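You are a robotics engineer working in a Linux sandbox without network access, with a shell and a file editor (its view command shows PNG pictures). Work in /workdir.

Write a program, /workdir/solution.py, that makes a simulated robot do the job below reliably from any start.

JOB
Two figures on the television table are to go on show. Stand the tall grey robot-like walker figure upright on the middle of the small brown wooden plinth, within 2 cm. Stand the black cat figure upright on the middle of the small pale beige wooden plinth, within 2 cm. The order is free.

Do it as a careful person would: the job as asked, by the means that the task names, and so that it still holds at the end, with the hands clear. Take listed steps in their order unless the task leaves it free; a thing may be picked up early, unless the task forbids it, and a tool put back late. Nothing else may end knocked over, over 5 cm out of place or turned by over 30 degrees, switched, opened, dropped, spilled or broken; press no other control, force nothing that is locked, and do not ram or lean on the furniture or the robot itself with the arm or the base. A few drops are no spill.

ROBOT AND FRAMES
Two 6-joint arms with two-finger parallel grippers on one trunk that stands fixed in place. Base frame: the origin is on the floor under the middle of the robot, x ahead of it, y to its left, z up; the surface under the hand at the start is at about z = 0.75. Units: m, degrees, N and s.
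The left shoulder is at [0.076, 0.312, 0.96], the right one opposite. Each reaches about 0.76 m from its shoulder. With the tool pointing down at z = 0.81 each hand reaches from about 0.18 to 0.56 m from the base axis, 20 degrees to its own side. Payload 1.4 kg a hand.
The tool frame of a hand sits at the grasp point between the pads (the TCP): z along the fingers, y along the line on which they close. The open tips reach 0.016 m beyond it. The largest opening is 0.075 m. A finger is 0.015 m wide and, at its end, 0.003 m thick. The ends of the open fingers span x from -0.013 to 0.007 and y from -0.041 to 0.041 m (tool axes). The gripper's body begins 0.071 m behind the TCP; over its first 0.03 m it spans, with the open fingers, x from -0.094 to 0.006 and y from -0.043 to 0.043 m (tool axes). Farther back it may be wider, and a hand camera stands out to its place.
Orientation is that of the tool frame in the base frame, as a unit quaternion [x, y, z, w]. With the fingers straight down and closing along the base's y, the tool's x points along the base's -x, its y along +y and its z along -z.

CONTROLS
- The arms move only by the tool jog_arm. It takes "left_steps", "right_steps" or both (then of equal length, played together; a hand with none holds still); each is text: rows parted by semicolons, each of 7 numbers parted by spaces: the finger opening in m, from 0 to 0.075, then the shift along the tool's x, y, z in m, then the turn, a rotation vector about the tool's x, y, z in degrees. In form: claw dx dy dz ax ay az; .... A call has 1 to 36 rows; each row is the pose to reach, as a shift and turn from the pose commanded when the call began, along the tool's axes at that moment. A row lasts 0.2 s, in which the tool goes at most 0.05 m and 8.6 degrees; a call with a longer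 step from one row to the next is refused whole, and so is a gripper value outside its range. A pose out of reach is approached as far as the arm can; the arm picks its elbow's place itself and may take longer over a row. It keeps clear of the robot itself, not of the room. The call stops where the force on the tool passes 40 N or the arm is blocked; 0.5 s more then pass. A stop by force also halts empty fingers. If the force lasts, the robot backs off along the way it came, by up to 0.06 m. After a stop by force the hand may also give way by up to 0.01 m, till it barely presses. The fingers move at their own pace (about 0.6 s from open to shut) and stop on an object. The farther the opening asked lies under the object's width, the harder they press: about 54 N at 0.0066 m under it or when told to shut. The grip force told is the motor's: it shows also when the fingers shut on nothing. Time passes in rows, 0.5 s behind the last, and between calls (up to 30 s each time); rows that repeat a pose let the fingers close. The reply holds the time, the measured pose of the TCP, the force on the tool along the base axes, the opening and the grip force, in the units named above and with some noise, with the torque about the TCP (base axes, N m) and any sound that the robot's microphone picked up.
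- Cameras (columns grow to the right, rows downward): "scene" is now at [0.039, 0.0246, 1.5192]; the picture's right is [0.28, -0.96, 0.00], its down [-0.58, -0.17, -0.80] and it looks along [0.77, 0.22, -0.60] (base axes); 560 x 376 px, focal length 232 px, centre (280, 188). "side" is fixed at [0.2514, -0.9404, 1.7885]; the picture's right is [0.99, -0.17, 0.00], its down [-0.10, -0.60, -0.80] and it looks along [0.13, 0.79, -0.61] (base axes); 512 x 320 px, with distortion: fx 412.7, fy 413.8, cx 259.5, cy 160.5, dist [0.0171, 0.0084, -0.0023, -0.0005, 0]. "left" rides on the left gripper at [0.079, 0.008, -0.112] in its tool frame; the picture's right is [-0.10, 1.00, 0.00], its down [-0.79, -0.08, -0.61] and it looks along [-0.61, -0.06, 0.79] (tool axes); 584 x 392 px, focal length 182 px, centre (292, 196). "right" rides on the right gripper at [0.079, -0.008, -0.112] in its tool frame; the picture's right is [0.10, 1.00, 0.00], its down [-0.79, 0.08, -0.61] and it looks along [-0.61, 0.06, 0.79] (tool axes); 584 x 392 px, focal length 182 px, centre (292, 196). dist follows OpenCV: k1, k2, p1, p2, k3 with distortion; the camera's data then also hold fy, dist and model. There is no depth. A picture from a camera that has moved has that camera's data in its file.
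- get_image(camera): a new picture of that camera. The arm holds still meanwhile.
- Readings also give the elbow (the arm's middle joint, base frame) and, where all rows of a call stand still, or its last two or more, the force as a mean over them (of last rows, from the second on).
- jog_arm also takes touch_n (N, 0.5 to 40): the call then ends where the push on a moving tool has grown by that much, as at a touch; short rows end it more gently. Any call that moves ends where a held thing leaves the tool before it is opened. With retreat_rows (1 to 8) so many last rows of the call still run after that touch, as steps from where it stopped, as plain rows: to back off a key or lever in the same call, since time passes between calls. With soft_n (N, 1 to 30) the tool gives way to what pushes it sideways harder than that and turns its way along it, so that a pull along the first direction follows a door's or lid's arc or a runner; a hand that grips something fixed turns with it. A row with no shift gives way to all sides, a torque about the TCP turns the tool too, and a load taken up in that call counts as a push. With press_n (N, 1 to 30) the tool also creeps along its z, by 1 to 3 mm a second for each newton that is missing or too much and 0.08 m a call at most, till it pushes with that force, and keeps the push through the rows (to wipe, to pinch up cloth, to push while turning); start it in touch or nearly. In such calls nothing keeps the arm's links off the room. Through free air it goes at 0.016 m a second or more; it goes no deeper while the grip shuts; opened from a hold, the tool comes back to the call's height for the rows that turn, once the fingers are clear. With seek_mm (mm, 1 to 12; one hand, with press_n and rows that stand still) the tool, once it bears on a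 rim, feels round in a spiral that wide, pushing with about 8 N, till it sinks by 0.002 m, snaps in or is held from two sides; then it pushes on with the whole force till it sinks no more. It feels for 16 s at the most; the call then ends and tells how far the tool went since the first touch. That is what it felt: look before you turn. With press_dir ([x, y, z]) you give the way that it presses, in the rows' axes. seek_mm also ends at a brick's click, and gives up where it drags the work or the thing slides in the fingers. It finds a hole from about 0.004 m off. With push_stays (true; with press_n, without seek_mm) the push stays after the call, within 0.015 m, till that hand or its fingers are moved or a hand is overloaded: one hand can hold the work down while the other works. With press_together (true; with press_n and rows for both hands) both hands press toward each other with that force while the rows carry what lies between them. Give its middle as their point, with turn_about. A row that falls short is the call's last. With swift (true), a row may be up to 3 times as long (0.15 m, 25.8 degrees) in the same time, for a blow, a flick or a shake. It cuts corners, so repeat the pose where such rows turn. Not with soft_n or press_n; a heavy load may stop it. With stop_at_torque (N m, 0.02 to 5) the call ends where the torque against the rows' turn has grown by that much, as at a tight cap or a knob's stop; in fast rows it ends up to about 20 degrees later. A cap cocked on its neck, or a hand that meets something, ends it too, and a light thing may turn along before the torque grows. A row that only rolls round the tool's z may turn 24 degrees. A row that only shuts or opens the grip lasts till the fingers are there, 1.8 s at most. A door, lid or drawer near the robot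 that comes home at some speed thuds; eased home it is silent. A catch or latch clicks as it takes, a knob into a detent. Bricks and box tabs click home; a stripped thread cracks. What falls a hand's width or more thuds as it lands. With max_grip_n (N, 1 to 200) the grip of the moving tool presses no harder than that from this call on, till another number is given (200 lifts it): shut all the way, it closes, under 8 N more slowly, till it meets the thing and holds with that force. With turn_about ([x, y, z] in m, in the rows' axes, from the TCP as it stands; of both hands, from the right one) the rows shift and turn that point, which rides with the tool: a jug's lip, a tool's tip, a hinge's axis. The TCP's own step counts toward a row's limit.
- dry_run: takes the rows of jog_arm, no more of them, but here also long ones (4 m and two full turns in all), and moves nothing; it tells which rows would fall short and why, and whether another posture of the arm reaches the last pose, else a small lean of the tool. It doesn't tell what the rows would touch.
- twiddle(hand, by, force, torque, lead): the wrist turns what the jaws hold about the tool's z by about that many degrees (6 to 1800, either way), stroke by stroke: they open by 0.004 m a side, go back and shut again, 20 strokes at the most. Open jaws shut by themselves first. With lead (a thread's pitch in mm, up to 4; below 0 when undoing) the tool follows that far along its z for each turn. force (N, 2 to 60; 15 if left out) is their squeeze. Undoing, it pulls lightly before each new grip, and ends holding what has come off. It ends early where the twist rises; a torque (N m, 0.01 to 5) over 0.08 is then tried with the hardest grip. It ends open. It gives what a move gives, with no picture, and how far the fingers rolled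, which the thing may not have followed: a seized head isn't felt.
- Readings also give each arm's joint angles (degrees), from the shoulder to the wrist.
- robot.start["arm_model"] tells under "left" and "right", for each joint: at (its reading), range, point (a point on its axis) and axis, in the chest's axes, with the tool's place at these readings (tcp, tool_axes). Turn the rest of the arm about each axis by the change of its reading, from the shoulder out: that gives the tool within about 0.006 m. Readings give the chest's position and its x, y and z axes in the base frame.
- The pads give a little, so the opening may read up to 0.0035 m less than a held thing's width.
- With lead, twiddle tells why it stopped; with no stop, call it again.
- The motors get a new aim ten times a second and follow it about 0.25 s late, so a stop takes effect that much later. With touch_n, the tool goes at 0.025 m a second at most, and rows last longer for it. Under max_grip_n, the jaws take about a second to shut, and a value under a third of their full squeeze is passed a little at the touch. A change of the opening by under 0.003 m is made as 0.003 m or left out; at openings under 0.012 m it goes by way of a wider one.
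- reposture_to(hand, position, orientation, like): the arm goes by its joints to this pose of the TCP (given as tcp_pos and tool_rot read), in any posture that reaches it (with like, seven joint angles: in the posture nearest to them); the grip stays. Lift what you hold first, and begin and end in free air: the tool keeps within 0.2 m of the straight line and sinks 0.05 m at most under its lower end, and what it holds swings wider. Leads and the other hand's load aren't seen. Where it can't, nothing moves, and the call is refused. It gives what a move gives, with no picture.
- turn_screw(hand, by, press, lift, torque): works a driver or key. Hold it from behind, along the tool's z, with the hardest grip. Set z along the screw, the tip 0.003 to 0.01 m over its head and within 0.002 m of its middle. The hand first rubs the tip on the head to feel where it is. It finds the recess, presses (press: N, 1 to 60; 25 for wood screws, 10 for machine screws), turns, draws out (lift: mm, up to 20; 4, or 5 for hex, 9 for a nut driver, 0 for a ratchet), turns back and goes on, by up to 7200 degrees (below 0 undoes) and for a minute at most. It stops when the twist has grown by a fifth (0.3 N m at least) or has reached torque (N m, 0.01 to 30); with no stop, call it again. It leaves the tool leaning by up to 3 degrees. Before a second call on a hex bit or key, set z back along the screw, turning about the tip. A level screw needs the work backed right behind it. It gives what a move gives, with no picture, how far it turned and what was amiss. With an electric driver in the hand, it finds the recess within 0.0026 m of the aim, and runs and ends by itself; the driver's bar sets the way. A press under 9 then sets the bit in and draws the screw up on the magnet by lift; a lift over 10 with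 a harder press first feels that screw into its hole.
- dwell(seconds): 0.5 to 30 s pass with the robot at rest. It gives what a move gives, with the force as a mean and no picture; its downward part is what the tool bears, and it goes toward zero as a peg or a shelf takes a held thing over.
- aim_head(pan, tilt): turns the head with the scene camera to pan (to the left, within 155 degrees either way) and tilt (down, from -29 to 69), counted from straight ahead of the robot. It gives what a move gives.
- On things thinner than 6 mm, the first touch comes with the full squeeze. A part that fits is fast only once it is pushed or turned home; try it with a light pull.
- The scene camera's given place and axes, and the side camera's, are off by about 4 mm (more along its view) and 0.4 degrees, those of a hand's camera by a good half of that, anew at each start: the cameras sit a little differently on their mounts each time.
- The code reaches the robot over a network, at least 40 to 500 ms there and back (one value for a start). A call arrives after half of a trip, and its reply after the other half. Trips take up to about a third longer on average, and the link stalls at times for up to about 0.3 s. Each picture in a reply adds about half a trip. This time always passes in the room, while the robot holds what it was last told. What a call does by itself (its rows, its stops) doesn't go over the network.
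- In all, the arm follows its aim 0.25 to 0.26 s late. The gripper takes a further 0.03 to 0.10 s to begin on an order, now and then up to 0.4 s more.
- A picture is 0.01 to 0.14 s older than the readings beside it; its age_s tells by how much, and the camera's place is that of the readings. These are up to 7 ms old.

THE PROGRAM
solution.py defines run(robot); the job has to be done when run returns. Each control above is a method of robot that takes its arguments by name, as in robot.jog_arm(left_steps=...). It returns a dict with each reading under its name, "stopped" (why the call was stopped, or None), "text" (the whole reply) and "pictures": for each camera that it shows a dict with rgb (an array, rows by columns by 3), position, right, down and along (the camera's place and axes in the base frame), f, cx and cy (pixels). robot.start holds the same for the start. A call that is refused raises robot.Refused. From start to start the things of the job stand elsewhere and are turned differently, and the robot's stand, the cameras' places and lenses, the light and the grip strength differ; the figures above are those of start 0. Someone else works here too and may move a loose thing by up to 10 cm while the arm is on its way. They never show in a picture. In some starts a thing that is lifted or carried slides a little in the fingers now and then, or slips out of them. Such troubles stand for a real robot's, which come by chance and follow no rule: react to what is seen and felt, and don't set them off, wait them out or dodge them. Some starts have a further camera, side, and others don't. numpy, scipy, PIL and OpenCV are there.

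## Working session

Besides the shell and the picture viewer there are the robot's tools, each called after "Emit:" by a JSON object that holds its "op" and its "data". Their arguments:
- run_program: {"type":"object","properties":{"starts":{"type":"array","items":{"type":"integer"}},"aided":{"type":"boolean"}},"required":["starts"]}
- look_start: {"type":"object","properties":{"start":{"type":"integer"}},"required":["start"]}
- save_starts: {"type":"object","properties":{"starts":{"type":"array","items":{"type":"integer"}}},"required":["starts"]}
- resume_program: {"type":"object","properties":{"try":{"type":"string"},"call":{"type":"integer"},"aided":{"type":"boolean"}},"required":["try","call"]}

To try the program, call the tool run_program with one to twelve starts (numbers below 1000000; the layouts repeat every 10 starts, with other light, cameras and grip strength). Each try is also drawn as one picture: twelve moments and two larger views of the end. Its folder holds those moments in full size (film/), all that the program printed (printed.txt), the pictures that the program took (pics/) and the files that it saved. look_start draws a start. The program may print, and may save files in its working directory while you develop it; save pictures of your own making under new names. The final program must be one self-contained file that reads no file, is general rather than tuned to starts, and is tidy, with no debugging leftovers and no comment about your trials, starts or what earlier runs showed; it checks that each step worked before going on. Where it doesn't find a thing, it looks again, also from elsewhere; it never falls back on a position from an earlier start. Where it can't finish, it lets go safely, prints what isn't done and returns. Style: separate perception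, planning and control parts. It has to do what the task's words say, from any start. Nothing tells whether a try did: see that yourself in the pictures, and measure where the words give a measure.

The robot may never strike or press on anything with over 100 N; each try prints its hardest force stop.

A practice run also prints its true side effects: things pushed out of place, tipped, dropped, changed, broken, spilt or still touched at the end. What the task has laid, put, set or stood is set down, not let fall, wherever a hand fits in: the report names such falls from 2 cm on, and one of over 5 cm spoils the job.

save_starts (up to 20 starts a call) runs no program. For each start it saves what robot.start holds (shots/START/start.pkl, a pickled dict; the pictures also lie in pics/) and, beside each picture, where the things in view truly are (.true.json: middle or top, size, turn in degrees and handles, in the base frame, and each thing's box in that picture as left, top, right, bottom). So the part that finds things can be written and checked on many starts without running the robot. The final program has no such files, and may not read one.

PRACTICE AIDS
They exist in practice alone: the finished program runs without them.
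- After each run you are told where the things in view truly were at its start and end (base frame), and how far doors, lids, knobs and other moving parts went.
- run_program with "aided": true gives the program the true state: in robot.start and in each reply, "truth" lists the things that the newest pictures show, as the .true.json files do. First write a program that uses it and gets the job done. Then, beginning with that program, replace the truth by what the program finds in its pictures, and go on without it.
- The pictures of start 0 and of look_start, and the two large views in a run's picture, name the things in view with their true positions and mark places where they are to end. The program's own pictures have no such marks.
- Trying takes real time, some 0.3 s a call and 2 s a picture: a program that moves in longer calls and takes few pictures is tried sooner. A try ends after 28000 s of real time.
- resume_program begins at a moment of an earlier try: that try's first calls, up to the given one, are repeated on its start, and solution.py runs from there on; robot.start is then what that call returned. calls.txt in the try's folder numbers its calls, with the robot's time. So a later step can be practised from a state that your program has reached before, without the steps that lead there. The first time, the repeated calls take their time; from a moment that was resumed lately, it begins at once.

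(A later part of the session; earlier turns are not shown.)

```bash
cd /workdir; cat src/d_perception*
```

```text
# ======================================================================================
# Perception: evidence in a picture, and the poses of the things that explain it
# ======================================================================================

# Each colour: ranges of the green level, of log(red / green) and of log(green / blue).
COLOURS = {
    "black": ((14, 100), (-0.15, 0.15), (-0.15, 0.13)),
    "grey": ((85, 300), (-0.12, 0.10), (-0.12, 0.10)),
    "taupe": ((30, 170), (-0.05, 0.22), (-0.03, 0.22)),
    "white": ((90, 300), (-0.15, 0.20), (-0.15, 0.25)),
    "yellow": ((80, 300), (-0.20, 0.35), (0.30, 2.50)),
    "wood": ((42, 170), (0.20, 0.52), (0.18, 0.60)),
    "brown": ((36, 135), (0.32, 0.68), (0.22, 0.62)),
    "beige": ((115, 300), (-0.08, 0.30), (0.14, 0.75)),
}
SMALL_MARKS = ("yellow", "white")
DIRECTIONS = 12
LAYER = {colour: DIRECTIONS + k for k, colour in enumerate(COLOURS)}
GRAIN = DIRECTIONS + len(COLOURS)
BACKGROUND, HIDDEN = 254, 255

Template = namedtuple("Template", "points layers weights shown")
Sighting = namedtuple("Sighting", "pose score shown")


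def band(value, low, high, softness):
    return np.clip(np.minimum(value - low, high - value) / softness + 0.5, 0, 1)


def colour_layers(image):
    """How well each pixel matches each colour, once the camera's cast is taken out."""
    logs = np.log(image + 8)
    level, warm, yellow = image[..., 1], logs[..., 0] - logs[..., 1], logs[..., 1] - logs[..., 2]
    neutral = (level > 35) & (level < 215) & (np.abs(warm) < 0.25) & (np.abs(yellow) < 0.2)
    if neutral.sum() > 500:
        warm = warm - np.percentile(warm[neutral], 20)
        yellow = yellow - np.percentile(yellow[neutral], 20)
    return [band(np.log(level + 1), np.log(levels[0]), np.log(levels[1]), 0.4)
            * band(warm, *warms, 0.12) * band(yellow, *yellows, 0.12)
            for levels, warms, yellows in COLOURS.values()]


def edge_layers(image):
    """Contrast across each direction, and last the contrast across any."""
    scale = 8 * (cv2.GaussianBlur(image, (0, 0), 2.5) + 12)
    dx, dy = cv2.Sobel(image, -1, 1, 0) / scale, cv2.Sobel(image, -1, 0, 1) / scale
    xx, xy, yy = (dx * dx).mean(2), (dx * dy).mean(2), (dy * dy).mean(2)
    strength = np.log1p(np.sqrt(xx + yy) / 0.03)
    cos, sin = (xx - yy) / (xx + yy + 1e-6), 2 * xy / (xx + yy + 1e-6)
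    angles = np.linspace(0, 2 * np.pi, DIRECTIONS, endpoint=False)
    return [strength * np.maximum(0, cos * np.cos(a) + sin * np.sin(a)) for a in angles], strength


class View:
    """One picture with its camera. `screens` are convex point sets of the robot that hide things."""

    def __init__(self, picture, screens=()):
        self.eye = np.array(picture["position"], float)
        self.axes = np.array([picture["right"], picture["down"], picture["along"]], float)
        self.focal, self.centre = picture["f"], np.array([picture["cx"], picture["cy"]]) - 0.5
        self.rows, self.columns = picture["rgb"].shape[:2]
        image = picture["rgb"].astype(np.float32)
        if "dist" in picture:
            lens, ideal = (np.array([[self.focal, 0, self.centre[0]], [0, fy, self.centre[1]], [0, 0, 1]])
                           for fy in (picture["fy"], self.focal))
            image = cv2.undistort(image, lens, np.array(picture["dist"]), None, ideal)
        image = cv2.GaussianBlur(image, (0, 0), 0.6)
        edges, grain = edge_layers(image)
        self._layers = {0: np.array(edges + colour_layers(image) + [grain], np.float32)}
        self.screened = np.zeros((2 * self.rows, 2 * self.columns), np.uint8)
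        for points in screens:
            if ((points - self.eye) @ self.axes[2]).min() > 0.01:
                self._paint(self.screened, cv2.convexHull(self.pixels(points).astype(np.float32))[:, 0], 1)

    def pixels(self, points):
        local = (points - self.eye) @ self.axes.T
        return self.centre + self.focal * local[..., :2] / np.maximum(local[..., 2:], 0.01)

    def rays(self, pixels):
        """Directions through pixels, scaled to a depth of one."""
        return np.c_[(pixels - self.centre) / self.focal, np.ones(len(pixels))] @ self.axes

    def layers(self, blur):
        if blur not in self._layers:
            self._layers[blur] = np.array([cv2.GaussianBlur(layer, (0, 0), blur) for layer in self._layers[0]])
        return self._layers[blur]

    @staticmethod
    def _paint(labels, outline, label):
        cv2.fillConvexPoly(labels, np.round((2 * outline + 0.5) * 16).astype(np.int32), label, shift=4)

    def _label_at(self, labels, pixels):
        inside = ((pixels > 2) & (pixels < [self.columns - 3, self.rows - 3])).all(1)
        column, row = np.round(2 * pixels * inside[:, None] + 0.5).astype(int).T
        return np.where(inside, labels[row, column], HIDDEN)

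    def template(self, shape, pose, others=None, samples=150, screens=True):
        """Points of a thing at about this pose, each with the evidence that it should show."""
        drawn = []
        for thing, at in [(shape, pose)] + [item for item in (others or {}).items() if item[0] is not shape]:
            foot_seen_from_above = (self.eye - at[:3, 3]) @ at[:3, 2] > 0
            for k, part in enumerate(thing.parts):
                points = place(at, part.points)
                pixels = self.pixels(points)
                rim = cv2.convexHull(pixels.astype(np.float32), returnPoints=False)[:, 0]
                distance = np.linalg.norm(points.mean(0) - self.eye) + 0.04 * (k == 0 and foot_seen_from_above)
                if thing is shape or ((points - self.eye) @ self.axes[2]).min() > 0.01:
                    drawn.append((distance, k if thing is shape else HIDDEN, rim, pixels[rim]))
        labels = np.full(self.screened.shape, BACKGROUND, np.uint8)
        for _, label, _, outline in sorted(drawn, key=lambda item: -item[0]):
            self._paint(labels, outline, label)
        if screens:
            labels[self.screened > 0] = HIDDEN

        whole = cv2.convexHull(self.pixels(place(pose, shape.hull)).astype(np.float32))[:, 0]
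        low, high = np.maximum(whole.min(0), 0), np.minimum(whole.max(0), [self.columns, self.rows])
        if (high - low < 4).any():
            return None
        spacing = max(1.0, np.sqrt(np.prod(high - low) / (2 * samples)))
        to_own = np.linalg.inv(pose)
        depths = np.array([(place(pose, part.points.mean(0)) - self.eye) @ self.axes[2] for part in shape.parts])
        colours = np.array([LAYER[part.colour] for part in shape.parts])

        def lifted(pixels, depth):
            return place(to_own, self.eye + self.rays(pixels) * np.reshape(depth, (-1, 1)))

        edges, rings, rim_count = [], [], 0
        for _, k, rim, outline in (item for item in drawn if item[1] != HIDDEN):
            part, sides = shape.parts[k], np.roll(outline, -1, 0) - outline
            lengths = np.linalg.norm(sides, axis=1) + 1e-9
            way = np.arange(0, lengths.sum(), spacing)
            side = np.searchsorted(np.cumsum(lengths), way, "right")
            share = ((way - np.cumsum(lengths)[side]) / lengths[side] + 1)[:, None]
            pixels = outline[side] + share * sides[side]
            start, end = rim[side], np.roll(rim, -1)[side]
            points = part.points[start] + share * (part.points[end] - part.points[start])
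            normals = np.c_[sides[side, 1], -sides[side, 0]] / lengths[side, None]
            inner, outer = (self._label_at(labels, pixels + d * normals) for d in (-0.7, 1.2))
            exposed = part.exposed[start] & part.exposed[end]
            rim_count += (exposed & ((inner == k) | (inner == HIDDEN))).sum()
            kept = exposed & (inner == k) & (outer != HIDDEN)
            direction = np.round(np.arctan2(normals[:, 1], normals[:, 0]) / np.pi * DIRECTIONS) % DIRECTIONS
            crease = np.append(colours, -1)[np.minimum(outer, len(colours))] == colours[k]
            edges.append(np.c_[points, direction, np.where(crease, 0.35, 1.0)][kept])
            beyond = pixels + (1.5 + spacing / 2) * normals
            kept &= self._label_at(labels, beyond) == BACKGROUND
            depth = (place(pose, points[kept]) - self.eye) @ self.axes[2]
            rings.append(np.c_[lifted(beyond[kept], depth), np.tile([colours[k], 1.0], (kept.sum(), 1))])
        edges, rings = np.vstack(edges), np.vstack(rings)

        grid = np.stack(np.meshgrid(*(np.arange(a, b, spacing) for a, b in zip(low, high))), -1).reshape(-1, 2)
        owner = self._label_at(labels, grid)
        grid, owner = grid[owner < BACKGROUND], owner[owner < BACKGROUND]
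        if len(edges) < 15 or len(grid) < 15:
            return None
        mark = np.isin(colours[owner], [LAYER[colour] for colour in SMALL_MARKS])
        fill = np.c_[lifted(grid, depths[owner]), colours[owner], np.where(mark, 3.0, 1.0)]
        core = np.all([self._label_at(labels, grid + d) == owner for d in 2 * np.r_[np.eye(2), -np.eye(2)]], axis=0)
        smooth = np.c_[fill[core, :3], np.tile([GRAIN, 1.0], (core.sum(), 1))]

        groups = [(edges, 1.0), (fill, 1.0), (rings, -0.6), (smooth, -0.4)]
        rows = np.vstack([rows * [1, 1, 1, 1, weight / rows[:, 4].sum()] for rows, weight in groups if len(rows)])
        return Template(rows[:, :3], rows[:, 3], rows[:, 4], len(edges) / rim_count)

    def scores(self, template, positions, rotations, blur):
        """How well the picture bears out the template at each of many poses."""
        turned = np.swapaxes(self.axes @ rotations, -1, -2).astype(np.float32)
        origins = ((positions - self.eye) @ self.axes.T).astype(np.float32)
        local = template.points.astype(np.float32) @ turned + origins[:, None]
        zoom = np.float32(self.focal) / np.maximum(local[..., 2], np.float32(0.01))
        columns = np.clip(local[..., 0] * zoom + np.float32(self.centre[0]), 0, self.columns - 1)
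        rows = np.clip(local[..., 1] * zoom + np.float32(self.centre[1]), 0, self.rows - 1)
        rows += (template.layers * self.rows).astype(np.float32)
        values = cv2.remap(self.layers(blur).reshape(-1, self.columns), columns, rows, cv2.INTER_LINEAR)
        return values @ template.weights.astype(np.float32)


def fit(view, shape, guess, doubt, blurs, others=None, pivot=None, spin=20.0, draws=500):
    """The best pose near a guess, by the cross-entropy method, or None if nothing of it shows.

    `doubt` holds the standard deviations of a shift and of a turn about `pivot`, along and about
    the base axes; `spin` is that of a turn of the thing about its own axis.
    """
    pivot = guess[:3, 3] if pivot is None else pivot
    scale = np.r_[doubt, spin]

    def poses(steps):
        steps = steps * scale
        swing = Rotation.from_rotvec(steps[:, 3:6], degrees=True).as_matrix()
        own = Rotation.from_rotvec(steps[:, 6:] * UP, degrees=True).as_matrix()
        return pivot + swing @ (guess[:3, 3] - pivot) + steps[:, :3], swing @ guess[:3, :3] @ own

    random = np.random.default_rng(0)
    mean, spread, pose = np.zeros(7), np.eye(7), guess
    for blur in blurs:
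        template = view.template(shape, pose, others)
        if template is None:
            return None
        for _ in range(5):
            steps = random.multivariate_normal(mean, spread, draws)
            merit = view.scores(template, *poses(steps), blur) - 0.005 * (steps ** 2).sum(1)
            best = steps[np.argsort(-merit)[:draws // 12]]
            mean, spread = best.mean(0), 1.3 * np.cov(best.T) + 0.1 * spread
        spread = 2 * spread + 0.003 * np.eye(7)
        pose = frame(*(item[0] for item in poses(mean[None])))
    return rate(view, shape, pose, others)


def rate(view, shape, pose, others=None):
    """The sighting of a thing at exactly this pose."""
    template = view.template(shape, pose, others)
    if template is None:
        return None
    filling = template._replace(weights=np.maximum(template.weights, 0) * (template.layers >= DIRECTIONS))
    score, colour = (view.scores(t, pose[None, :3, 3], pose[:3, :3], 0)[0] for t in (template, filling))
    return Sighting(pose, float(score * min(1, 0.3 + 1.5 * colour)), template.shown)


def search(view, shape, area, height, others=None, candidates=4):
    """Sightings, best first, of a thing standing at `height` within area = (x0, x1, y0, y1)."""
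    lines = [np.arange(low, high, 0.006) for low, high in (area[:2], area[2:])]
    peaks = []
    for xs, ys in itertools.product(*(np.array_split(values, len(values) // 44 + 1) for values in lines)):
        positions = np.stack(np.meshgrid(xs, ys, [height]), -1).reshape(-1, 3)
        for yaw in np.arange(0, shape.symmetry, 30):
            template = view.template(shape, frame(positions.mean(0), turn("z", yaw)), samples=60, screens=False)
            if template is not None:
                scores = view.scores(template, positions, turn("z", yaw), 1)
                peaks += [(scores[k], yaw, positions[k]) for k in np.argsort(-scores)[:40]]
    spots, tried = [], []
    for _, yaw, position in sorted(peaks, key=lambda peak: -peak[0]):
        near = [other for other, spot in tried if np.linalg.norm(spot - position) < 0.03]
        if not near and len(spots) < candidates:
            spots.append(position)
        elif not (np.linalg.norm(spots[0] - position) < 0.02 and len(near) < 3
                  and all(45 < (yaw - other) % 360 < shape.symmetry - 45 for other in near)):
            continue
        tried.append((yaw, position))
    found = [fit(view, shape, frame(position, turn("z", yaw)), [0.01, 0.01, 0, 0, 0, 0], (1, 0), others, draws=200)
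             for yaw, position in tried]
    return sorted((seen for seen in found if seen), key=lambda seen: -seen.score)


def find(view, shape, area, others, least_shown=0.3):
    """The pose of a thing that stands free on the table within the area, or None."""
    for seen in search(view, shape, area, TABLE_Z, others):
        free = all(apart(seen.pose, pose) > 0.04 or pose[2, 3] > TABLE_Z + 0.015 for pose in others.values())
        if seen.score > shape.least_score and seen.shown > least_shown and free:
            return seen.pose
    return None


def find_again(view, shape, pose, others):
    """The pose of a thing that stood at `pose`: that one while it is hidden, None if it is gone."""
    seen = fit(view, shape, pose, [0.004, 0.004, 0, 0, 0, 0], (1, 0), others, spin=5, draws=200)
    if seen and seen.shown > 0.7 and seen.score > shape.least_score:
        return seen.pose
    x, y = pose[:2, 3]
    found = find(view, shape, (x - 0.12, x + 0.12, y - 0.12, y + 0.12), others, least_shown=0.7)
    if found is not None and apart(found, pose) > 0.01:
        return found
    return None if seen and seen.shown > 0.7 and seen.score < 0.45 * shape.least_score else pose
```

```bash
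cd /workdir; cat src/e_planning* src/f_control*
```

```text
# ======================================================================================
# Planning: which figure first, with which hand, and by which way
# ======================================================================================

CARRY_HEIGHT = 0.026        # of a carried figure's foot over the table
HOVER = 0.018               # and over a plinth
STANDOFF = 0.11             # from where the hand starts towards a figure
ROOMY, TIGHT = 0.04, 0.006  # clearances that cost nothing, and that rule a way out

Grip = namedtuple("Grip", "cost figure hand pose")
Carry = namedtuple("Carry", "cost stops")


def park_joints(hand):
    return inverse(hand, frame([0.27, 0.44 * SIDE[hand], 1.22], tool_rotation(34 * SIDE[hand], 35)))


def backed_off(pose, back, up=0.0):
    """The tool's pose drawn back level, and raised."""
    return shifted(pose, up * UP - back * turn("z", heading(pose[:3, 2]))[:, 0])


def gripping_pose(figure, pose, rotation):
    return frame(place(pose, figure.head) - rotation @ figure.seat, rotation)


def clearance(spheres, things):
    gaps = [(shape.distance(place(np.linalg.inv(pose), spheres[:, :3])) - spheres[:, 3]).min()
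            for shape, pose in things.items()]
    return min(gaps, default=np.inf)


def without(things, *shapes):
    return {shape: pose for shape, pose in things.items() if shape not in shapes}


def tightness(gap):
    return np.inf if gap < TIGHT else 10 * max(0, 1 - gap / ROOMY) ** 2


def posture_cost(hand, joints, things):
    """Grows as the arm gets near a thing or the table, or is nearly stretched."""
    if joints is None:
        return np.inf
    spheres = arm_spheres(hand, joints)
    gap = min(clearance(spheres, things), (spheres[:, 2] - spheres[:, 3]).min() - TABLE_Z - 0.015)
    return tightness(gap) + 3 * max(0, 1 - (joints[2] - LOWEST[2]) / 40) ** 2


def way_cost(hand, poses, things):
    worst = 0
    for pose in poses:
        worst = max(worst, posture_cost(hand, inverse(hand, pose), things))
        if worst == np.inf:
            break
    return worst


def swing_cost(hand, start, end, things):
    return max(posture_cost(hand, joints, things) for joints in np.linspace(start, end, 9))


def hidden(eye, point, spheres):
    """Whether any of the spheres lies on the line from the eye to the point."""
    sight = point - eye
    along = np.clip((spheres[:, :3] - eye) @ sight / (sight @ sight), 0, 1)
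    return (np.linalg.norm(eye + along[:, None] * sight - spheres[:, :3], axis=1) < spheres[:, 3] + 0.01).any()


def plan_entry(hand, standoff, things):
    """The cost of the best way between the parked arm and a pose, and the waypoint that it passes."""
    best = np.inf, None
    for back, up in ((0.03, 0.07), (0.05, 0.12), (0, 0.12), (0.09, 0.16), (0.06, 0.03)):
        entry = backed_off(standoff, back, up)
        cost = way_cost(hand, line(standoff, entry, 0.03), things)
        if cost < best[0]:
            cost = max(cost, swing_cost(hand, park_joints(hand), inverse(hand, entry), things))
            best = min(best, (cost, entry), key=lambda item: item[0])
        if best[0] < 0.1:
            break
    return best


def plan_exit(hand, pose, things):
    """Poses by which the open hand leaves a figure, up to one from which it can swing to its park."""
    near = [shape for shape, at in things.items() if apart(at, pose) < 0.06]
    ways = [backed_off(pose, back, up) for back, up in ((0.08, 0.03), (0.06, 0.06), (0.02, 0.09), (0, 0.05))]
    ways = [way for way in ways if inverse(hand, way) is not None]
    if not ways:
        return []
    clear = min(ways, key=lambda way: round(min(way_cost(hand, line(pose, way, 0.03), without(things, *near)), 99)))
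    entry = plan_entry(hand, clear, things)[1]
    return [clear] if entry is None else [clear, entry]


def aligned_grip(figure, hand, seen, grip):
    """The planned grip, set square to the figure as the hand sees it, as far as the arm's reach allows."""
    for share in (1, 0.5, 0):
        rotation = between(grip, frame(grip[:3, 3], levelling(seen).T @ grip[:3, :3]), share)[:3, :3]
        goal = gripping_pose(figure, seen, rotation)
        if posture_cost(hand, inverse(hand, goal), {}) < 1:
            break
    return goal


def carried(pose, things):
    """A figure upright at this place, low over the table but clear of the plinths."""
    near = min(apart(pose, things[plinth]) for plinth in PLINTH_OF.values() if plinth in things)
    height = np.interp(near, [0.09, 0.14], [PLINTH_HEIGHT + HOVER, CARRY_HEIGHT])
    return frame([*pose[:2, 3], TABLE_Z + height], levelling(pose) @ pose[:3, :3])


def lifted(hand, pose, things):
    """Where a figure is after the lift, which also draws it in a little."""
    return carried(shifted(pose, 0.015 * turn("z", heading(shoulder(hand) - pose[:3, 3]))[:, 0]), things)


def plan_grips(figure, things):
    """The ways to take a standing figure by its head, best first."""
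    pose, rest, grips = things[figure], without(things, figure), []
    for hand, offset, pitch in itertools.product(SIDE, (0, 12, -12, 24, -24, 38, -38), figure.pitches):
        rotation = tool_rotation(heading(pose[:3, 3] - shoulder(hand)) + offset, pitch)
        grip = gripping_pose(figure, pose, rotation)
        way = [lifted(hand, pose, things) @ np.linalg.inv(pose) @ grip, grip]
        way += line(grip, backed_off(grip, STANDOFF), 0.04)
        cost = way_cost(hand, way, rest) + abs(offset) / 40 + 0.15 * figure.pitches.index(pitch)
        if cost < np.inf:
            grips.append(Grip(cost, figure, hand, grip))
    return sorted(grips, key=lambda grip: grip.cost)


def leg_cost(figure, hand, hold, start, end, things):
    """Cost of carrying a figure straight between two poses; `hold` is its pose in the tool's frame."""
    poses, tool = [carried(pose, things) for pose in line(start, end, 0.025)], np.linalg.inv(hold)
    things = without(things, figure, PLINTH_OF[figure])
    gap = clearance(np.vstack([moved_spheres(pose, figure.spheres) for pose in poses]), things)
    gap = max(gap, TIGHT) if gap > clearance(moved_spheres(start, figure.spheres), things) - 0.001 else gap
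    cost = tightness(gap)
    return cost if cost == np.inf else max(cost, way_cost(hand, [pose @ tool for pose in poses], things))


def plan_carry(figure, hand, hold, start, things, eye):
    """The best poses for a lifted figure to pass, the last one over its plinth, or None."""
    plinth = things[PLINTH_OF[figure]][:3, 3]
    rest, tool = without(things, figure, PLINTH_OF[figure]), np.linalg.inv(hold)
    radial = heading(plinth - shoulder(hand)) - heading((start @ tool)[:3, 2])
    ends = []
    for offset in (0, 15, -15, 30, -30, 45, -45):
        end = carried(frame(plinth, turn("z", radial + offset) @ start[:3, :3]), things)
        down = shifted(end, -HOVER * UP) @ tool
        cost = way_cost(hand, [end @ tool, down] + line(down, backed_off(down, 0.08, 0.04), 0.03), rest)
        if cost < np.inf:
            spheres = arm_spheres(hand, inverse(hand, down))
            rim = plinth + [[-0.035, 0, 0.03], [-0.01, 0.03, 0.03], [-0.01, -0.03, 0.03]]
            cost += 0.7 * sum(hidden(eye, point, spheres) for point in rim)
            ends.append((cost + abs(offset) / 60, end))
    best = Carry(np.inf, None)
    for end_cost, end in sorted(ends, key=lambda item: item[0])[:3]:
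        across = turn("z", heading(end[:3, 3] - start[:3, 3]))[:, 1]
        for aside, share in [(0, 0.5)] + list(itertools.product((0.04, -0.04, 0.08, -0.08, 0.13, -0.13),
                                                                (0.5, 0.2, 0.8))):
            cost = end_cost + 8 * abs(aside)
            if cost < best.cost:
                via = shifted(between(start, end, share), aside * across)
                cost += max(leg_cost(figure, hand, hold, *leg, things) for leg in ((start, via), (via, end)))
                best = min(best, Carry(cost, [via, end]), key=lambda carry: carry.cost)
    return best if best.stops else None


def plan_move(figure, things, eye):
    """The best grip for taking a figure to its plinth, with the cost of the whole move, or None."""
    best, tried = None, dict.fromkeys(SIDE, 0)
    for grip in plan_grips(figure, things):
        if tried[grip.hand] == 4 or (best and grip.cost > best.cost):
            continue
        cost = grip.cost + plan_entry(grip.hand, backed_off(grip.pose, STANDOFF), things)[0]
        if cost == np.inf:
            continue
        tried[grip.hand] += 1
        hold = np.linalg.inv(grip.pose) @ things[figure]
        carry = plan_carry(figure, grip.hand, hold, lifted(grip.hand, things[figure], things), things, eye)
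        if carry and (not best or cost + carry.cost < best.cost):
            best = grip._replace(cost=cost + carry.cost)
    return best


def on_plinth(figure, things):
    """The pose in which a figure is to end."""
    return shifted(things[PLINTH_OF[figure]], PLINTH_HEIGHT * UP)


def plan_next(figures, things, eye):
    """The grip to begin with, such that the figure still to come can be moved as well."""
    options = []
    for figure in figures:
        first = plan_move(figure, things, eye)
        if first:
            later = [plan_move(other, {**things, figure: on_plinth(figure, things)}, eye)
                     for other in figures if other is not figure]
            options.append((first.cost + sum(move.cost if move else 100 for move in later), first))
    return min(options, key=lambda option: option[0])[1] if options else None


# ======================================================================================
# Control: the link to the robot, and arms that close the loop round their soft joints
# ======================================================================================

DEAD_BAND = np.array([0.2, 0.45, 0.3, 0.35, 0.3, 0.22])  # by which each joint trails its command
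GIVE = np.array([0.77, 0.35, 4.4])  # of shoulder, elbow and wrist, in degrees for each newton metre
MOST_ROWS = 36


class Setback(Exception):
    """A step did not work out."""


class Stopped(Setback):
    """The robot ended a move early."""


class Link:
    """The robot and its latest readings."""

    def __init__(self, robot):
        self.robot, self.readings = robot, dict(robot.start)

    def call(self, control, **arguments):
        try:
            reply = getattr(self.robot, control)(**arguments)
        except self.robot.Refused as refusal:
            raise Setback(f"{control} was refused: {refusal}") from None
        self.readings.update(reply)
        return reply

    def picture(self, camera):
        return self.call("get_image", camera=camera)["pictures"][camera]


class Arm:
    """One arm. Rows count from the commanded pose, so that is kept track of, as the joints' `aim`."""

    def __init__(self, link, hand):
        self.link, self.hand, self.opening, self.load = link, hand, OPEN, 0
        self.aim, self.slack = self.joints, np.zeros(6)

    def _read(self, name):
        return self.link.readings[f"{self.hand}_{name}"]

    @property
    def pose(self):
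        return frame(self._read("tcp_pos"), Rotation.from_quat(self._read("tool_rot")).as_matrix())

    @property
    def joints(self):
        solved = inverse(self.hand, self.pose)
        return np.delete(self._read("joint angles"), 2) if solved is None else solved

    @property
    def gap(self):
        return self._read("finger_gap")

    @property
    def holding(self):
        return self.opening + 0.0015 < self.gap < OPEN - 0.01

    @property
    def parked(self):
        return np.abs(self.joints - park_joints(self.hand)).max() < 5

    def _droop(self, joints):
        """By how much each joint gives way under the load."""
        pose, points = linkage(self.hand, joints)
        levers = (pose[:3, 3] - points[:3]) @ turn("z", -SIDE[self.hand] * joints[0])[:, 0]
        return self.load * np.r_[0, GIVE * levers, 0, 0]

    def _send(self, aims):
        """Command these joint angles one after the other, in rows that are short enough."""
        aims = np.vstack([np.linspace(a, b, len(line(forward(self.hand, a), forward(self.hand, b), 0.035)) + 1)[1:]
                          for a, b in zip([self.aim, *aims], aims)])
        for first in range(0, len(aims), MOST_ROWS):
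            batch, origin = aims[first:first + MOST_ROWS], np.linalg.inv(forward(self.hand, self.aim))
            steps = [origin @ forward(self.hand, aim) for aim in batch]
            rows = [[self.opening, *step[:3, 3], *rotation_vector(step[:3, :3])] for step in steps]
            text = ";".join(" ".join(f"{value:.5f}" for value in row) for row in rows)
            reply = self.link.call("jog_arm", **{f"{self.hand}_steps": text})
            self.aim = batch[-1]
            if reply["stopped"] or any("out of reach" in key for key in reply):
                self.load *= self.holding
                self.aim, self.slack = self.joints - self._droop(self.joints), np.zeros(6)
                raise Stopped(f"the {self.hand} arm didn't get through: {reply['stopped'] or 'out of reach'}")

    def _follow(self, path):
        """Pass these joint angles, with each joint commanded ahead by as much as it trails."""
        last = self.joints
        rest, aims = self.aim - last + self._droop(last) - self.slack, []
        for joints in path:
            moving = np.abs(joints - last) > 0.08
            self.slack = np.where(moving, np.sign(joints - last) * DEAD_BAND, self.slack)
            last = np.where(moving, joints, last)
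            aims.append(np.clip(joints + rest - self._droop(joints) + self.slack, LOWEST - 0.7, HIGHEST + 0.7))
        self._send(aims)

    def _straight(self, goal, step):
        path = [inverse(self.hand, pose) for pose in line(self.pose, goal, step)]
        if any(joints is None for joints in path):
            raise Setback(f"the {self.hand} arm can't reach there")
        self._follow(path)

    def swing(self, goal):
        """Go through free air, with all joints turning evenly."""
        poses = [forward(self.hand, joints) for joints in np.linspace(self.joints, goal, 30)]
        count = max(len(line(a, b, 0.001)) for a, b in zip(poses, poses[1:]))
        self._follow(np.linspace(self.joints, goal, count + 1)[1:])

    def go(self, goal, within=0.002, step=0.012):
        """Go straight to a pose, in legs between which the sag is made up for, and settle there."""
        for waypoint in line(self.pose, goal, 0.06):
            self._straight(waypoint, step)
        for _ in range(4):
            if np.linalg.norm(self.pose[:3, 3] - goal[:3, 3]) > within:
                self._straight(goal, step)

    def bear(self, weight):
        """Take up a weight or hand it over, without moving."""
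        before = self._droop(self.joints)
        self.load = weight
        self._send(np.linspace(self.aim, self.aim + before - self._droop(self.joints), 4)[1:])

    def lower(self, least, most):
        """Go down till what is held stands on something. Tells whether it does."""
        start, behind = self.pose, 0
        if least > 0.003:
            self._straight(shifted(start, -least * UP), 0.005)
        while start[2, 3] - self.pose[2, 3] < most:
            height = self.pose[2, 3]
            self._straight(frame([*start[:2, 3], height - 0.003], start[:3, :3]), 0.01)
            behind = max(0, behind + 0.002 - (height - self.pose[2, 3]))
            if behind > 0.0045:
                return True
        return False

    def set_fingers(self, opening):
        self.opening = opening
        self._send([self.aim] * 3)

    def park(self):
        """Swing aside, and there let the commanded pose be known exactly again."""
        joints = park_joints(self.hand)
        self.swing(joints)
        pose = forward(self.hand, joints)
        self.link.call("reposture_to", hand=self.hand, position=pose[:3, 3].tolist(),
                       orientation=Rotation.from_matrix(pose[:3, :3]).as_quat().tolist(),
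                       like=np.insert(joints, 2, 0).tolist())
        self.aim, self.slack = joints, np.zeros(6)
```

```bash
cd /workdir; cat src/g_task*; cat dev/trace.py dev/build.sh dev/S.py
```

```text
# ======================================================================================
# The task
# ======================================================================================

WORK_AREA = (0.3, 0.8, -0.4, 0.55)
LOOSE_THINGS = (CAT, WALKER, BEIGE_PLINTH, BROWN_PLINTH)
OBSTACLES = {LOUDSPEAKER: (0.55, 0.95, -0.45, 0.45), CARD: WORK_AREA}
HEAD_POSE = {"pan": 8, "tilt": 45}
MOVED = 0.012       # a shift that calls for a new plan
WELL_PLACED = 0.012  # from the middle of the plinth
ROUNDS = 10


class Lookout:
    """Keeps track of where the things are."""

    def __init__(self, link, arms):
        self.link, self.arms, self.things, self.eye = link, arms, {}, None

    def scene(self):
        screens = [points for arm in self.arms.values() for points in arm_screens(arm.hand, arm.joints)]
        view = View(self.link.picture("scene"), screens)
        self.eye = view.eye
        return view

    def survey(self):
        """Find everything anew, but for the figures that still stand on their plinths."""
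        self.link.call("aim_head", **HEAD_POSE)
        view, before, self.things = self.scene(), self.things, {}
        for figure, plinth in PLINTH_OF.items():
            if figure in before and stands_on_plinth(figure, before):
                seen = fit(view, figure, before[figure], [0.005, 0.005, 0, 0, 0, 0], (1, 0), before, spin=5)
                if seen and seen.score > figure.least_score and apart(seen.pose, before[plinth]) < 0.025:
                    self.things.update({figure: seen.pose, plinth: before[plinth]})
        for shape, area in {**dict.fromkeys(LOOSE_THINGS, WORK_AREA), **OBSTACLES}.items():
            pose = self.things[shape] if shape in self.things else find(view, shape, area, self.things)
            if pose is not None:
                self.things[shape] = pose

    def check(self, view, shapes):
        """Look again at these things. Tells whether any was moved."""
        moved = False
        for shape in shapes:
            pose = find_again(view, shape, self.things[shape], without(self.things, shape))
            if pose is None:
                raise Setback(f"the {shape.name} is no longer where it was")
            moved |= apart(pose, self.things[shape]) > MOVED
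            self.things[shape] = pose
        return moved

    def loose(self):
        """The things that stand free on the table."""
        covered = [PLINTH_OF[figure] for figure in PLINTH_OF if stands_on_plinth(figure, self.things)]
        return [shape for shape in LOOSE_THINGS if shape in self.things and shape not in covered
                and self.things[shape][2, 3] < TABLE_Z + 0.005]

    def from_hand(self, arm, figure, guess, shift, swing):
        """Where the hand's camera sees a figure, by the arm's own reckoning."""
        view = View(self.link.picture(arm.hand), finger_screens(arm.pose, arm.gap))
        for scale in (1, 2):
            seen = fit(view, figure, guess, scale * np.repeat([shift, swing], 3), (4, 2, 1, 0),
                       pivot=arm.pose[:3, 3], spin=8 * scale)
            if seen and seen.score > 0.7 * figure.least_score:
                return seen.pose
        raise Setback(f"the {arm.hand} hand doesn't see the {figure.name}")


def stands_on_plinth(figure, things):
    plinth = PLINTH_OF[figure]
    return (figure in things and plinth in things and apart(things[figure], things[plinth]) < 0.03
            and abs(things[figure][2, 3] - TABLE_Z - PLINTH_HEIGHT) < 0.001)


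class Transfer:
    """One figure's way from the table to its plinth."""

    def __init__(self, lookout, arm, figure):
        self.lookout, self.arm, self.figure, self.plinth = lookout, arm, figure, PLINTH_OF[figure]
        self.hold = None   # the figure's true pose, from the tool's as it is read
        self.grasp = None  # its pose in the tool's frame, as the hand's camera sees it

    @property
    def pose(self):
        return self.arm.pose @ self.hold

    def believe(self, position):
        self.hold = np.linalg.inv(self.arm.pose) @ frame(position, self.pose[:3, :3])

    def take(self, grip):
        """Come up to the figure's head in stages, steering by the hand's camera, and grip it."""
        arm, figure, lookout = self.arm, self.figure, self.lookout
        standoff = backed_off(grip, STANDOFF)
        arm.swing(inverse(arm.hand, plan_entry(arm.hand, standoff, lookout.things)[1]))
        self.expect_no_change()
        arm.go(standoff, within=0.005, step=0.02)
        seen = lookout.things[figure]
        for back, shift, swing in ((0.055, 0.01, 4), (0, 0.005, 2)):
            self.expect_no_change()
            seen = lookout.from_hand(arm, figure, seen, shift, swing)
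            arm.go(backed_off(aligned_grip(figure, arm.hand, seen, grip), back))
        for _ in range(3):
            seen = lookout.from_hand(arm, figure, seen, 0.004, 1.5)
            goal = gripping_pose(figure, seen, arm.pose[:3, :3])
            if np.linalg.norm(goal[:3, 3] - arm.pose[:3, 3]) < 0.004:
                break
            arm.go(goal)
        arm.set_fingers(figure.squeeze)
        self.feel()
        self.grasp = np.linalg.inv(arm.pose) @ lookout.from_hand(arm, figure, seen, 0.003, 1.5)
        self.hold = np.linalg.inv(arm.pose) @ lookout.things[figure]

    def expect_no_change(self):
        if self.lookout.check(self.lookout.scene(), self.lookout.loose()):
            raise Setback("something was moved")

    def feel(self):
        if not self.arm.holding:
            raise Setback(f"the fingers don't hold the {self.figure.name}")

    def look(self):
        """See how the figure sits in the hand and where it is. Tells whether another thing was moved."""
        arm, figure, lookout = self.arm, self.figure, self.lookout
        grasp = np.linalg.inv(arm.pose) @ lookout.from_hand(arm, figure, arm.pose @ self.grasp, 0.003, 2)
        slide = place(grasp, figure.head) - place(self.grasp, figure.head)
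        if np.linalg.norm(slide) > 0.006 or grasp[:3, 2] @ self.grasp[:3, 2] < np.cos(np.radians(6)):
            self.hold, self.grasp = self.hold @ np.linalg.inv(self.grasp) @ grasp, grasp
        view = lookout.scene()
        seen = fit(view, figure, self.pose, [0.005, 0.005, 0, 1.5, 1.5, 0], (1, 0), lookout.things, spin=5)
        if seen and seen.score > 0.7 * figure.least_score and seen.shown > 0.12:
            self.believe(seen.pose[:3, 3])
        lookout.things[figure] = self.pose
        return lookout.check(view, [shape for shape in lookout.loose() if shape is not figure])

    def bring(self, goal, within, step):
        """Move the figure to a pose. A stop that leaves it in the hand is tried again, from below."""
        tool = goal @ np.linalg.inv(self.hold)
        try:
            self.arm.go(tool, within, step)
        except Stopped:
            self.feel()
            self.arm.go(frame([*self.arm.pose[:2, 3], tool[2, 3]], tool[:3, :3]), 0.01, 0.008)
            self.arm.go(tool, 2 * within, step)
        self.feel()

    def lift(self):
        self.arm.bear(self.figure.weight)
        self.bring(lifted(self.arm.hand, self.pose, self.lookout.things), 0.008, 0.008)
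        self.look()

    def carry(self):
        """Go to over the plinth, looking after each stage and planning anew if anything was moved."""
        stops, things = [], self.lookout.things
        for _ in range(20):
            if not stops:
                start = carried(self.pose, things)
                plan = plan_carry(self.figure, self.arm.hand, self.hold, start, things, self.lookout.eye)
                if plan is None:
                    raise Setback(f"there is no way to the {self.plinth.name}")
                stops = [pose for a, b in zip([start] + plan.stops, plan.stops) for pose in line(a, b, 0.058)]
            self.bring(carried(stops.pop(0), things), 0.006, 0.012)
            if self.look():
                stops = []
            elif not stops:
                return
        raise Setback(f"the {self.figure.name} doesn't get to its plinth")

    def set_down(self):
        """Centre the figure over the plinth and lower it till it stands. False if the plinth was moved."""
        things, top = self.lookout.things, TABLE_Z + PLINTH_HEIGHT
        for _ in range(3):
            if apart(self.pose, things[self.plinth]) > 0.003:
                self.bring(frame([*things[self.plinth][:2, 3], top + 0.012], self.pose[:3, :3]), 0.002, 0.006)
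                if self.look():
                    return False
            height = self.pose[2, 3] - top
            if self.arm.lower(height - 0.006, height + 0.018):
                self.arm.bear(0)
                self.feel()
                self.believe([*self.pose[:2, 3], top])
                self.look()
                if apart(self.pose, things[self.plinth]) < 0.007:
                    return True
                self.arm.bear(self.figure.weight)
            self.bring(frame([*self.pose[:2, 3], top + 0.012], self.pose[:3, :3]), 0.003, 0.006)
        raise Setback(f"the {self.figure.name} doesn't come to stand on its plinth")

    def let_go(self):
        self.lookout.things[self.figure] = frame([*self.pose[:2, 3], TABLE_Z + PLINTH_HEIGHT],
                                                 levelling(self.pose) @ self.pose[:3, :3])
        self.arm.set_fingers(OPEN)

    def run(self, grip):
        self.take(grip)
        self.lift()
        for _ in range(3):
            self.carry()
            if self.set_down():
                self.let_go()
                return
        raise Setback(f"the {self.plinth.name} keeps being moved")


def withdraw(arm, things):
    """Draw the open hand away from whatever is between its fingers, and park it."""
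    if arm.parked:
        return
    for pose in plan_exit(arm.hand, arm.pose, things):
        arm.go(pose, within=0.01, step=0.02)
    arm.park()


def unfinished(things):
    return [figure for figure, plinth in PLINTH_OF.items()
            if not (stands_on_plinth(figure, things) and apart(things[figure], things[plinth]) < WELL_PLACED)]


def run(robot):
    link = Link(robot)
    arms = {hand: Arm(link, hand) for hand in SIDE}
    lookout = Lookout(link, arms)
    for arm in arms.values():
        if arm.pose[2, 3] < TABLE_Z + 0.04:
            arm.go(frame([arm.pose[0, 3] - 0.03, arm.pose[1, 3], TABLE_Z + 0.065], turn("y", -10) @ arm.pose[:3, :3]), 0.02, 0.03)
        arm.park()
    for _ in range(ROUNDS):
        lookout.survey()
        figures = [figure for figure in unfinished(lookout.things)
                   if figure in lookout.things and PLINTH_OF[figure] in lookout.things]
        grip = plan_next(figures, lookout.things, lookout.eye)
        if grip is None:
            break
        arm = arms[grip.hand]
        try:
            Transfer(lookout, arm, grip.figure).run(grip.pose)
        except Setback as setback:
            print(f"Setback: {setback}.")
            if arm.opening < OPEN:
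                if arm.holding and arm.load:
                    arm.lower(0, 0.08)
                    arm.bear(0)
                arm.load = 0
                arm.set_fingers(OPEN)
        withdraw(arm, lookout.things)
    for figure in unfinished(lookout.things):
        print(f"Not done: the {figure.name} isn't seen on the middle of the {PLINTH_OF[figure].name}.")


# ---------------------------------------------------------------- dev trace
import pickle, time, traceback
LOG, _T = [], {}
def _tp(t):
    if 'figure' in t['name']:
        R=turn('z',t['yaw']-90);off=[0,-.0025,0] if 'cat' in t['name'] else [0,0,0]
        return frame(np.array(t['centre'])+R@off-[0,0,t['size'][2]/2],R)
    return frame(np.array(t['centre'])-[0,0,t['size'][2]/2],turn('z',t['yaw']))
def _f(v,k=1000): return '['+' '.join('%.0f'%(x*k) for x in v)+']'
def _say(*a):
    print('#%d t%.0f'%(_T['n'],_T['link'].readings.get('time_s',0)),*a)
def _tr(shape,pose):
    nm={CAT:'cat figure',WALKER:'walker figure'}.get(shape,'plinth' if 'plinth' in shape.name else '')
    c=[t for t in _T.get('truth',[]) if t['name']==nm and t['size'][2]<.2]
    if not c: return ''
    t=min(c,key=lambda t:apart(_tp(t),pose))
    return 'err %s tilt %s'%(_f(pose[:3,3]-_tp(t)[:3,3]),t.get('tilt'))
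_call=Link.call
def _c(self,control,**a):
    _T['link']=self;_T['n']=_T.get('n',0)+1
    w=time.time();r=_call(self,control,**a);w=time.time()-w
    if r.get('truth') and (control!='get_image' or a['camera']=='scene'): _T['truth']=r['truth']
    LOG.append(dict(n=_T['n'],control=control,args=a,reply=r,state={k:v for k,v in self.readings.items() if k not in('pictures','truth','text','arm_model')},notes=[],wall=w))
    for k in r:
        if 'sound' in k or 'reach' in k: _say('  !',k,r[k])
    if r.get('stopped'): _say('  ! stopped',r['stopped'])
    return r
Link.call=_c
_fit=fit
def fit(view,shape,guess,doubt,blurs,others=None,**k):
    s=_fit(view,shape,guess,doubt,blurs,others,**k)
    if s and LOG[-1]['args'].get('camera') in SIDE: _T['hand']=s.pose
    if not _T.get('quiet'):
        LOG[-1]['notes'].append((shape.name,guess,s and tuple(s),{o.name:p for o,p in (others or {}).items()}))
        _say('   fit',LOG[-1]['args'].get('camera'),shape.name,s and 'score %.2f shown %.2f at %s d %s lean %.1f %s'%(s.score,s.shown,_f(s.pose[:3,3]),_f(s.pose[:3,3]-guess[:3,3]),lean(s.pose),_tr(shape,s.pose)))
    return s
_search=search
def search(view,shape,area,*a,**k):
    _T['quiet']=1;r=_search(view,shape,area,*a,**k);_T['quiet']=0
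    if r: LOG[-1]['notes'].append((shape.name,r[0].pose,tuple(r[0]),{}))
    _say('   search',shape.name,*['%.2f/%.2f %s y%.0f'%(s.score,s.shown,_f(s.pose[:2,3]),heading(s.pose[:3,0])) for s in r[:3]],r and _tr(shape,r[0].pose))
    return r
def _wrap(cls,name,show=None):
    f=getattr(cls,name)
    def g(self,*a,**k):
        n=_T.get('n',0)
        if not show and _T.get('link'): _say(cls.__name__+'.'+name)
        r=f(self,*a,**k)
        if show: _say(' ',name,'(%d calls)'%(_T['n']-n),show(self,r,*a))
        return r
    setattr(cls,name,g)
_wrap(Arm,'go',lambda s,r,g,*a:'%s at %s off %s %.1fdeg J3 %.0f lag %s F %s'%(s.hand,_f(s.pose[:3,3]),_f(s.pose[:3,3]-g[:3,3]),np.linalg.norm(rotation_vector(s.pose[:3,:3].T@g[:3,:3])),s.joints[2],_f(s.aim-s.joints,10),_f(s._read('ft_force'),1)))
_wrap(Arm,'lower',lambda s,r,*a:'%s -> %s at %s'%(_f(a[:2]),r,_f(s.pose[:3,3])))
_wrap(Arm,'set_fingers',lambda s,r,*a:'gap %.4f at %s'%(s.gap,_f(s.pose[:3,3])))
_wrap(Arm,'park',lambda s,r,*a:s.hand)
for _k,_v in list(vars(Transfer).items()):
    if _k in('take','lift','carry','set_down','let_go'): _wrap(Transfer,_k)
_wrap(Transfer,'look',lambda s,r:'head in hand %s gap %.1f foot %s lean %.1f %s'%(_f(place(np.linalg.inv(s.arm.pose)@_T['hand'],s.figure.head)),s.arm.gap*1000,_f(s.pose[:3,3]),lean(s.pose),_tr(s.figure,s.pose)))
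_plan=plan_next
def plan_next(*a):
    g=_plan(*a)
    _say('PLAN',g and '%s %s cost %.1f pitch %.0f az %.0f'%(g.figure.name,g.hand,g.cost,np.degrees(np.arcsin(-g.pose[2,2])),heading(g.pose[:3,2])))
    return g
_run=run
def run(robot):
    import builtins,io,contextlib
    out=io.StringIO();t0=time.process_time();w0=time.time()
    try:
        with contextlib.redirect_stdout(out): _run(robot)
    except BaseException: out.write(traceback.format_exc())
    pickle.dump(LOG,open('log.pkl','wb'));open('trace.txt','w').write(out.getvalue())
    print('\n'.join(l[:150] for l in out.getvalue().split('\n') if l and (l[0]!='#' or ' ! ' in l))[-900:],'| calls',_T['n'],'cpu %.0f wall %.0f'%(time.process_time()-t0,time.time()-w0))
cd /workdir; cat src/*.py > solution.py; [ "$1" = dev ] && cat dev/trace.py >> solution.py; python3 -c "import solution" && rm -rf __pycache__
import os,glob
os.environ['OMP_NUM_THREADS']=os.environ['OPENBLAS_NUM_THREADS']='1'
exec(compile(''.join(open(f).read() for f in sorted(glob.glob('/workdir/src/*.py'))),'/workdir/solution.py','exec'))
import pickle,json,time,sys
cv2.setNumThreads(1)
from u import tile,save,gam,load
def tpose(t):
    if 'figure' in t['name']:
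        R=turn('z',t['yaw']-90);off=[0,-.0025,0] if 'cat' in t['name'] else [0,0,0]
        return frame(np.array(t['centre'])+R@off-[0,0,t['size'][2]/2],R)
    return frame(np.array(t['centre'])-[0,0,t['size'][2]/2],turn('z',t['yaw']))
def truth(T):
    W={};pl=sorted([t for t in T if t['name']=='plinth'],key=lambda t:t['centre'][1])
    if len(pl)==2: W[BEIGE_PLINTH],W[BROWN_PLINTH]=tpose(pl[0]),tpose(pl[1])
    for t in T:
        if t['name']=='cat figure':W[CAT]=tpose(t)
        if t['name']=='walker figure' and t['size'][2]<.2:W[WALKER]=tpose(t)
    return W
def shot(i):
    d=f'/workdir/shots/{i}';return pickle.load(open(d+'/start.pkl','rb')),truth(json.load(open(d+'/pics/000_scene.true.json'))['things'])
SHOTS=sorted(int(os.path.basename(d)) for d in glob.glob('/workdir/shots/*'))
def overlay(pic,items,K=3,pad=10,view=None,crop=True):
    v=view or View(pic);im=cv2.resize(gam(pic['rgb'],.7),None,fx=K,fy=K,interpolation=cv2.INTER_CUBIC);U=[]
    for sh,po in items:
        t=v.template(sh,po,samples=1000)
        U.append(v.pixels(place(po,sh.hull)))
        if t is None: continue
        for u in ((v.pixels(place(po,t.points[t.layers<12]))+.5)*K).astype(int): im[u[1],u[0]]=(0,255,0)
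    if crop:
        U=np.vstack(U);lo=np.maximum((U.min(0)-pad)*K,0).astype(int);hi=((U.max(0)+pad)*K).astype(int);im=im[lo[1]:hi[1],lo[0]:hi[0]]
    return np.ascontiguousarray(im[::-1,::-1] if pic['down'][2]>0 else im)
SHAPES={s.name:s for s in list(globals().values()) if isinstance(s,Shape)}
def rlog(run):
    d=glob.glob(f'/workdir/runs/{run}*')[0];return {e['n']:e for e in pickle.load(open(d+'/log.pkl','rb'))}
def st_pose(e,h): return frame(e['state'][h+'_tcp_pos'],Rotation.from_quat(e['state'][h+'_tool_rot']).as_matrix())
def st_joints(e,h):
    q=inverse(h,st_pose(e,h));return np.delete(e['state'][h+'_joint angles'],2) if q is None else q
def eview(e):
    c=e['args']['camera'];p=e['reply']['pictures'][c]
    sc=finger_screens(st_pose(e,c),e['state'][c+'_finger_gap']) if c in SIDE else [x for h in SIDE for x in arm_screens(h,st_joints(e,h))]
    return p,View(p,sc)
def show(e,K=2,box=None,scr=True,items=None):
    p,v=eview(e)
    items=items if items is not None else [(SHAPES[n],s[0]) for n,g,s,o in e['notes'] if s]
    im=overlay(dict(p,down=[0,0,-1]),items,K,view=v,crop=False)
    if scr:
        m=cv2.resize(v.screened,(im.shape[1],im.shape[0]),interpolation=cv2.INTER_NEAREST)
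        im[cv2.morphologyEx(m,cv2.MORPH_GRADIENT,np.ones((2,2)))>0]=(255,0,255)
    if box: im=im[box[1]*K:box[3]*K,box[0]*K:box[2]*K]
    im=np.ascontiguousarray(im[::-1,::-1] if p['down'][2]>0 else im)
    cv2.putText(im,str(e['n']),(5,18),0,.6,(255,255,0),2);return im
def jl(L,a,b,h):
    np.set_printoptions(precision=1,suppress=True,linewidth=200)
    for n in range(a,b+1):
        e=L[n]
        if e['control']!='jog_arm': continue
        rows=e['args'].get(h+'_steps','').split(';');last=np.array(rows[-1].split(),float)
        R=st_pose(L[n-1],h)[:3,:3];s=e['state']
        t=[(x['name'][:3],x['centre'],x['tilt']) for x in e['reply'].get('truth',[]) if 'figure' in x['name'] and x['size'][2]<.2 and np.hypot(*(np.array(x['centre'])-s[h+'_tcp_pos'])[:2])<.12]
        print(n,'t',s['time_s'],len(rows),'cmd',R@last[1:4]*1000,'at',np.array(s[h+'_tcp_pos'])*1000,st_joints(e,h)[1:4],'F',s[h+'_ft_force'],'gap',s[h+'_finger_gap'],t,(e['reply']['stopped'] or '')[:40])
```

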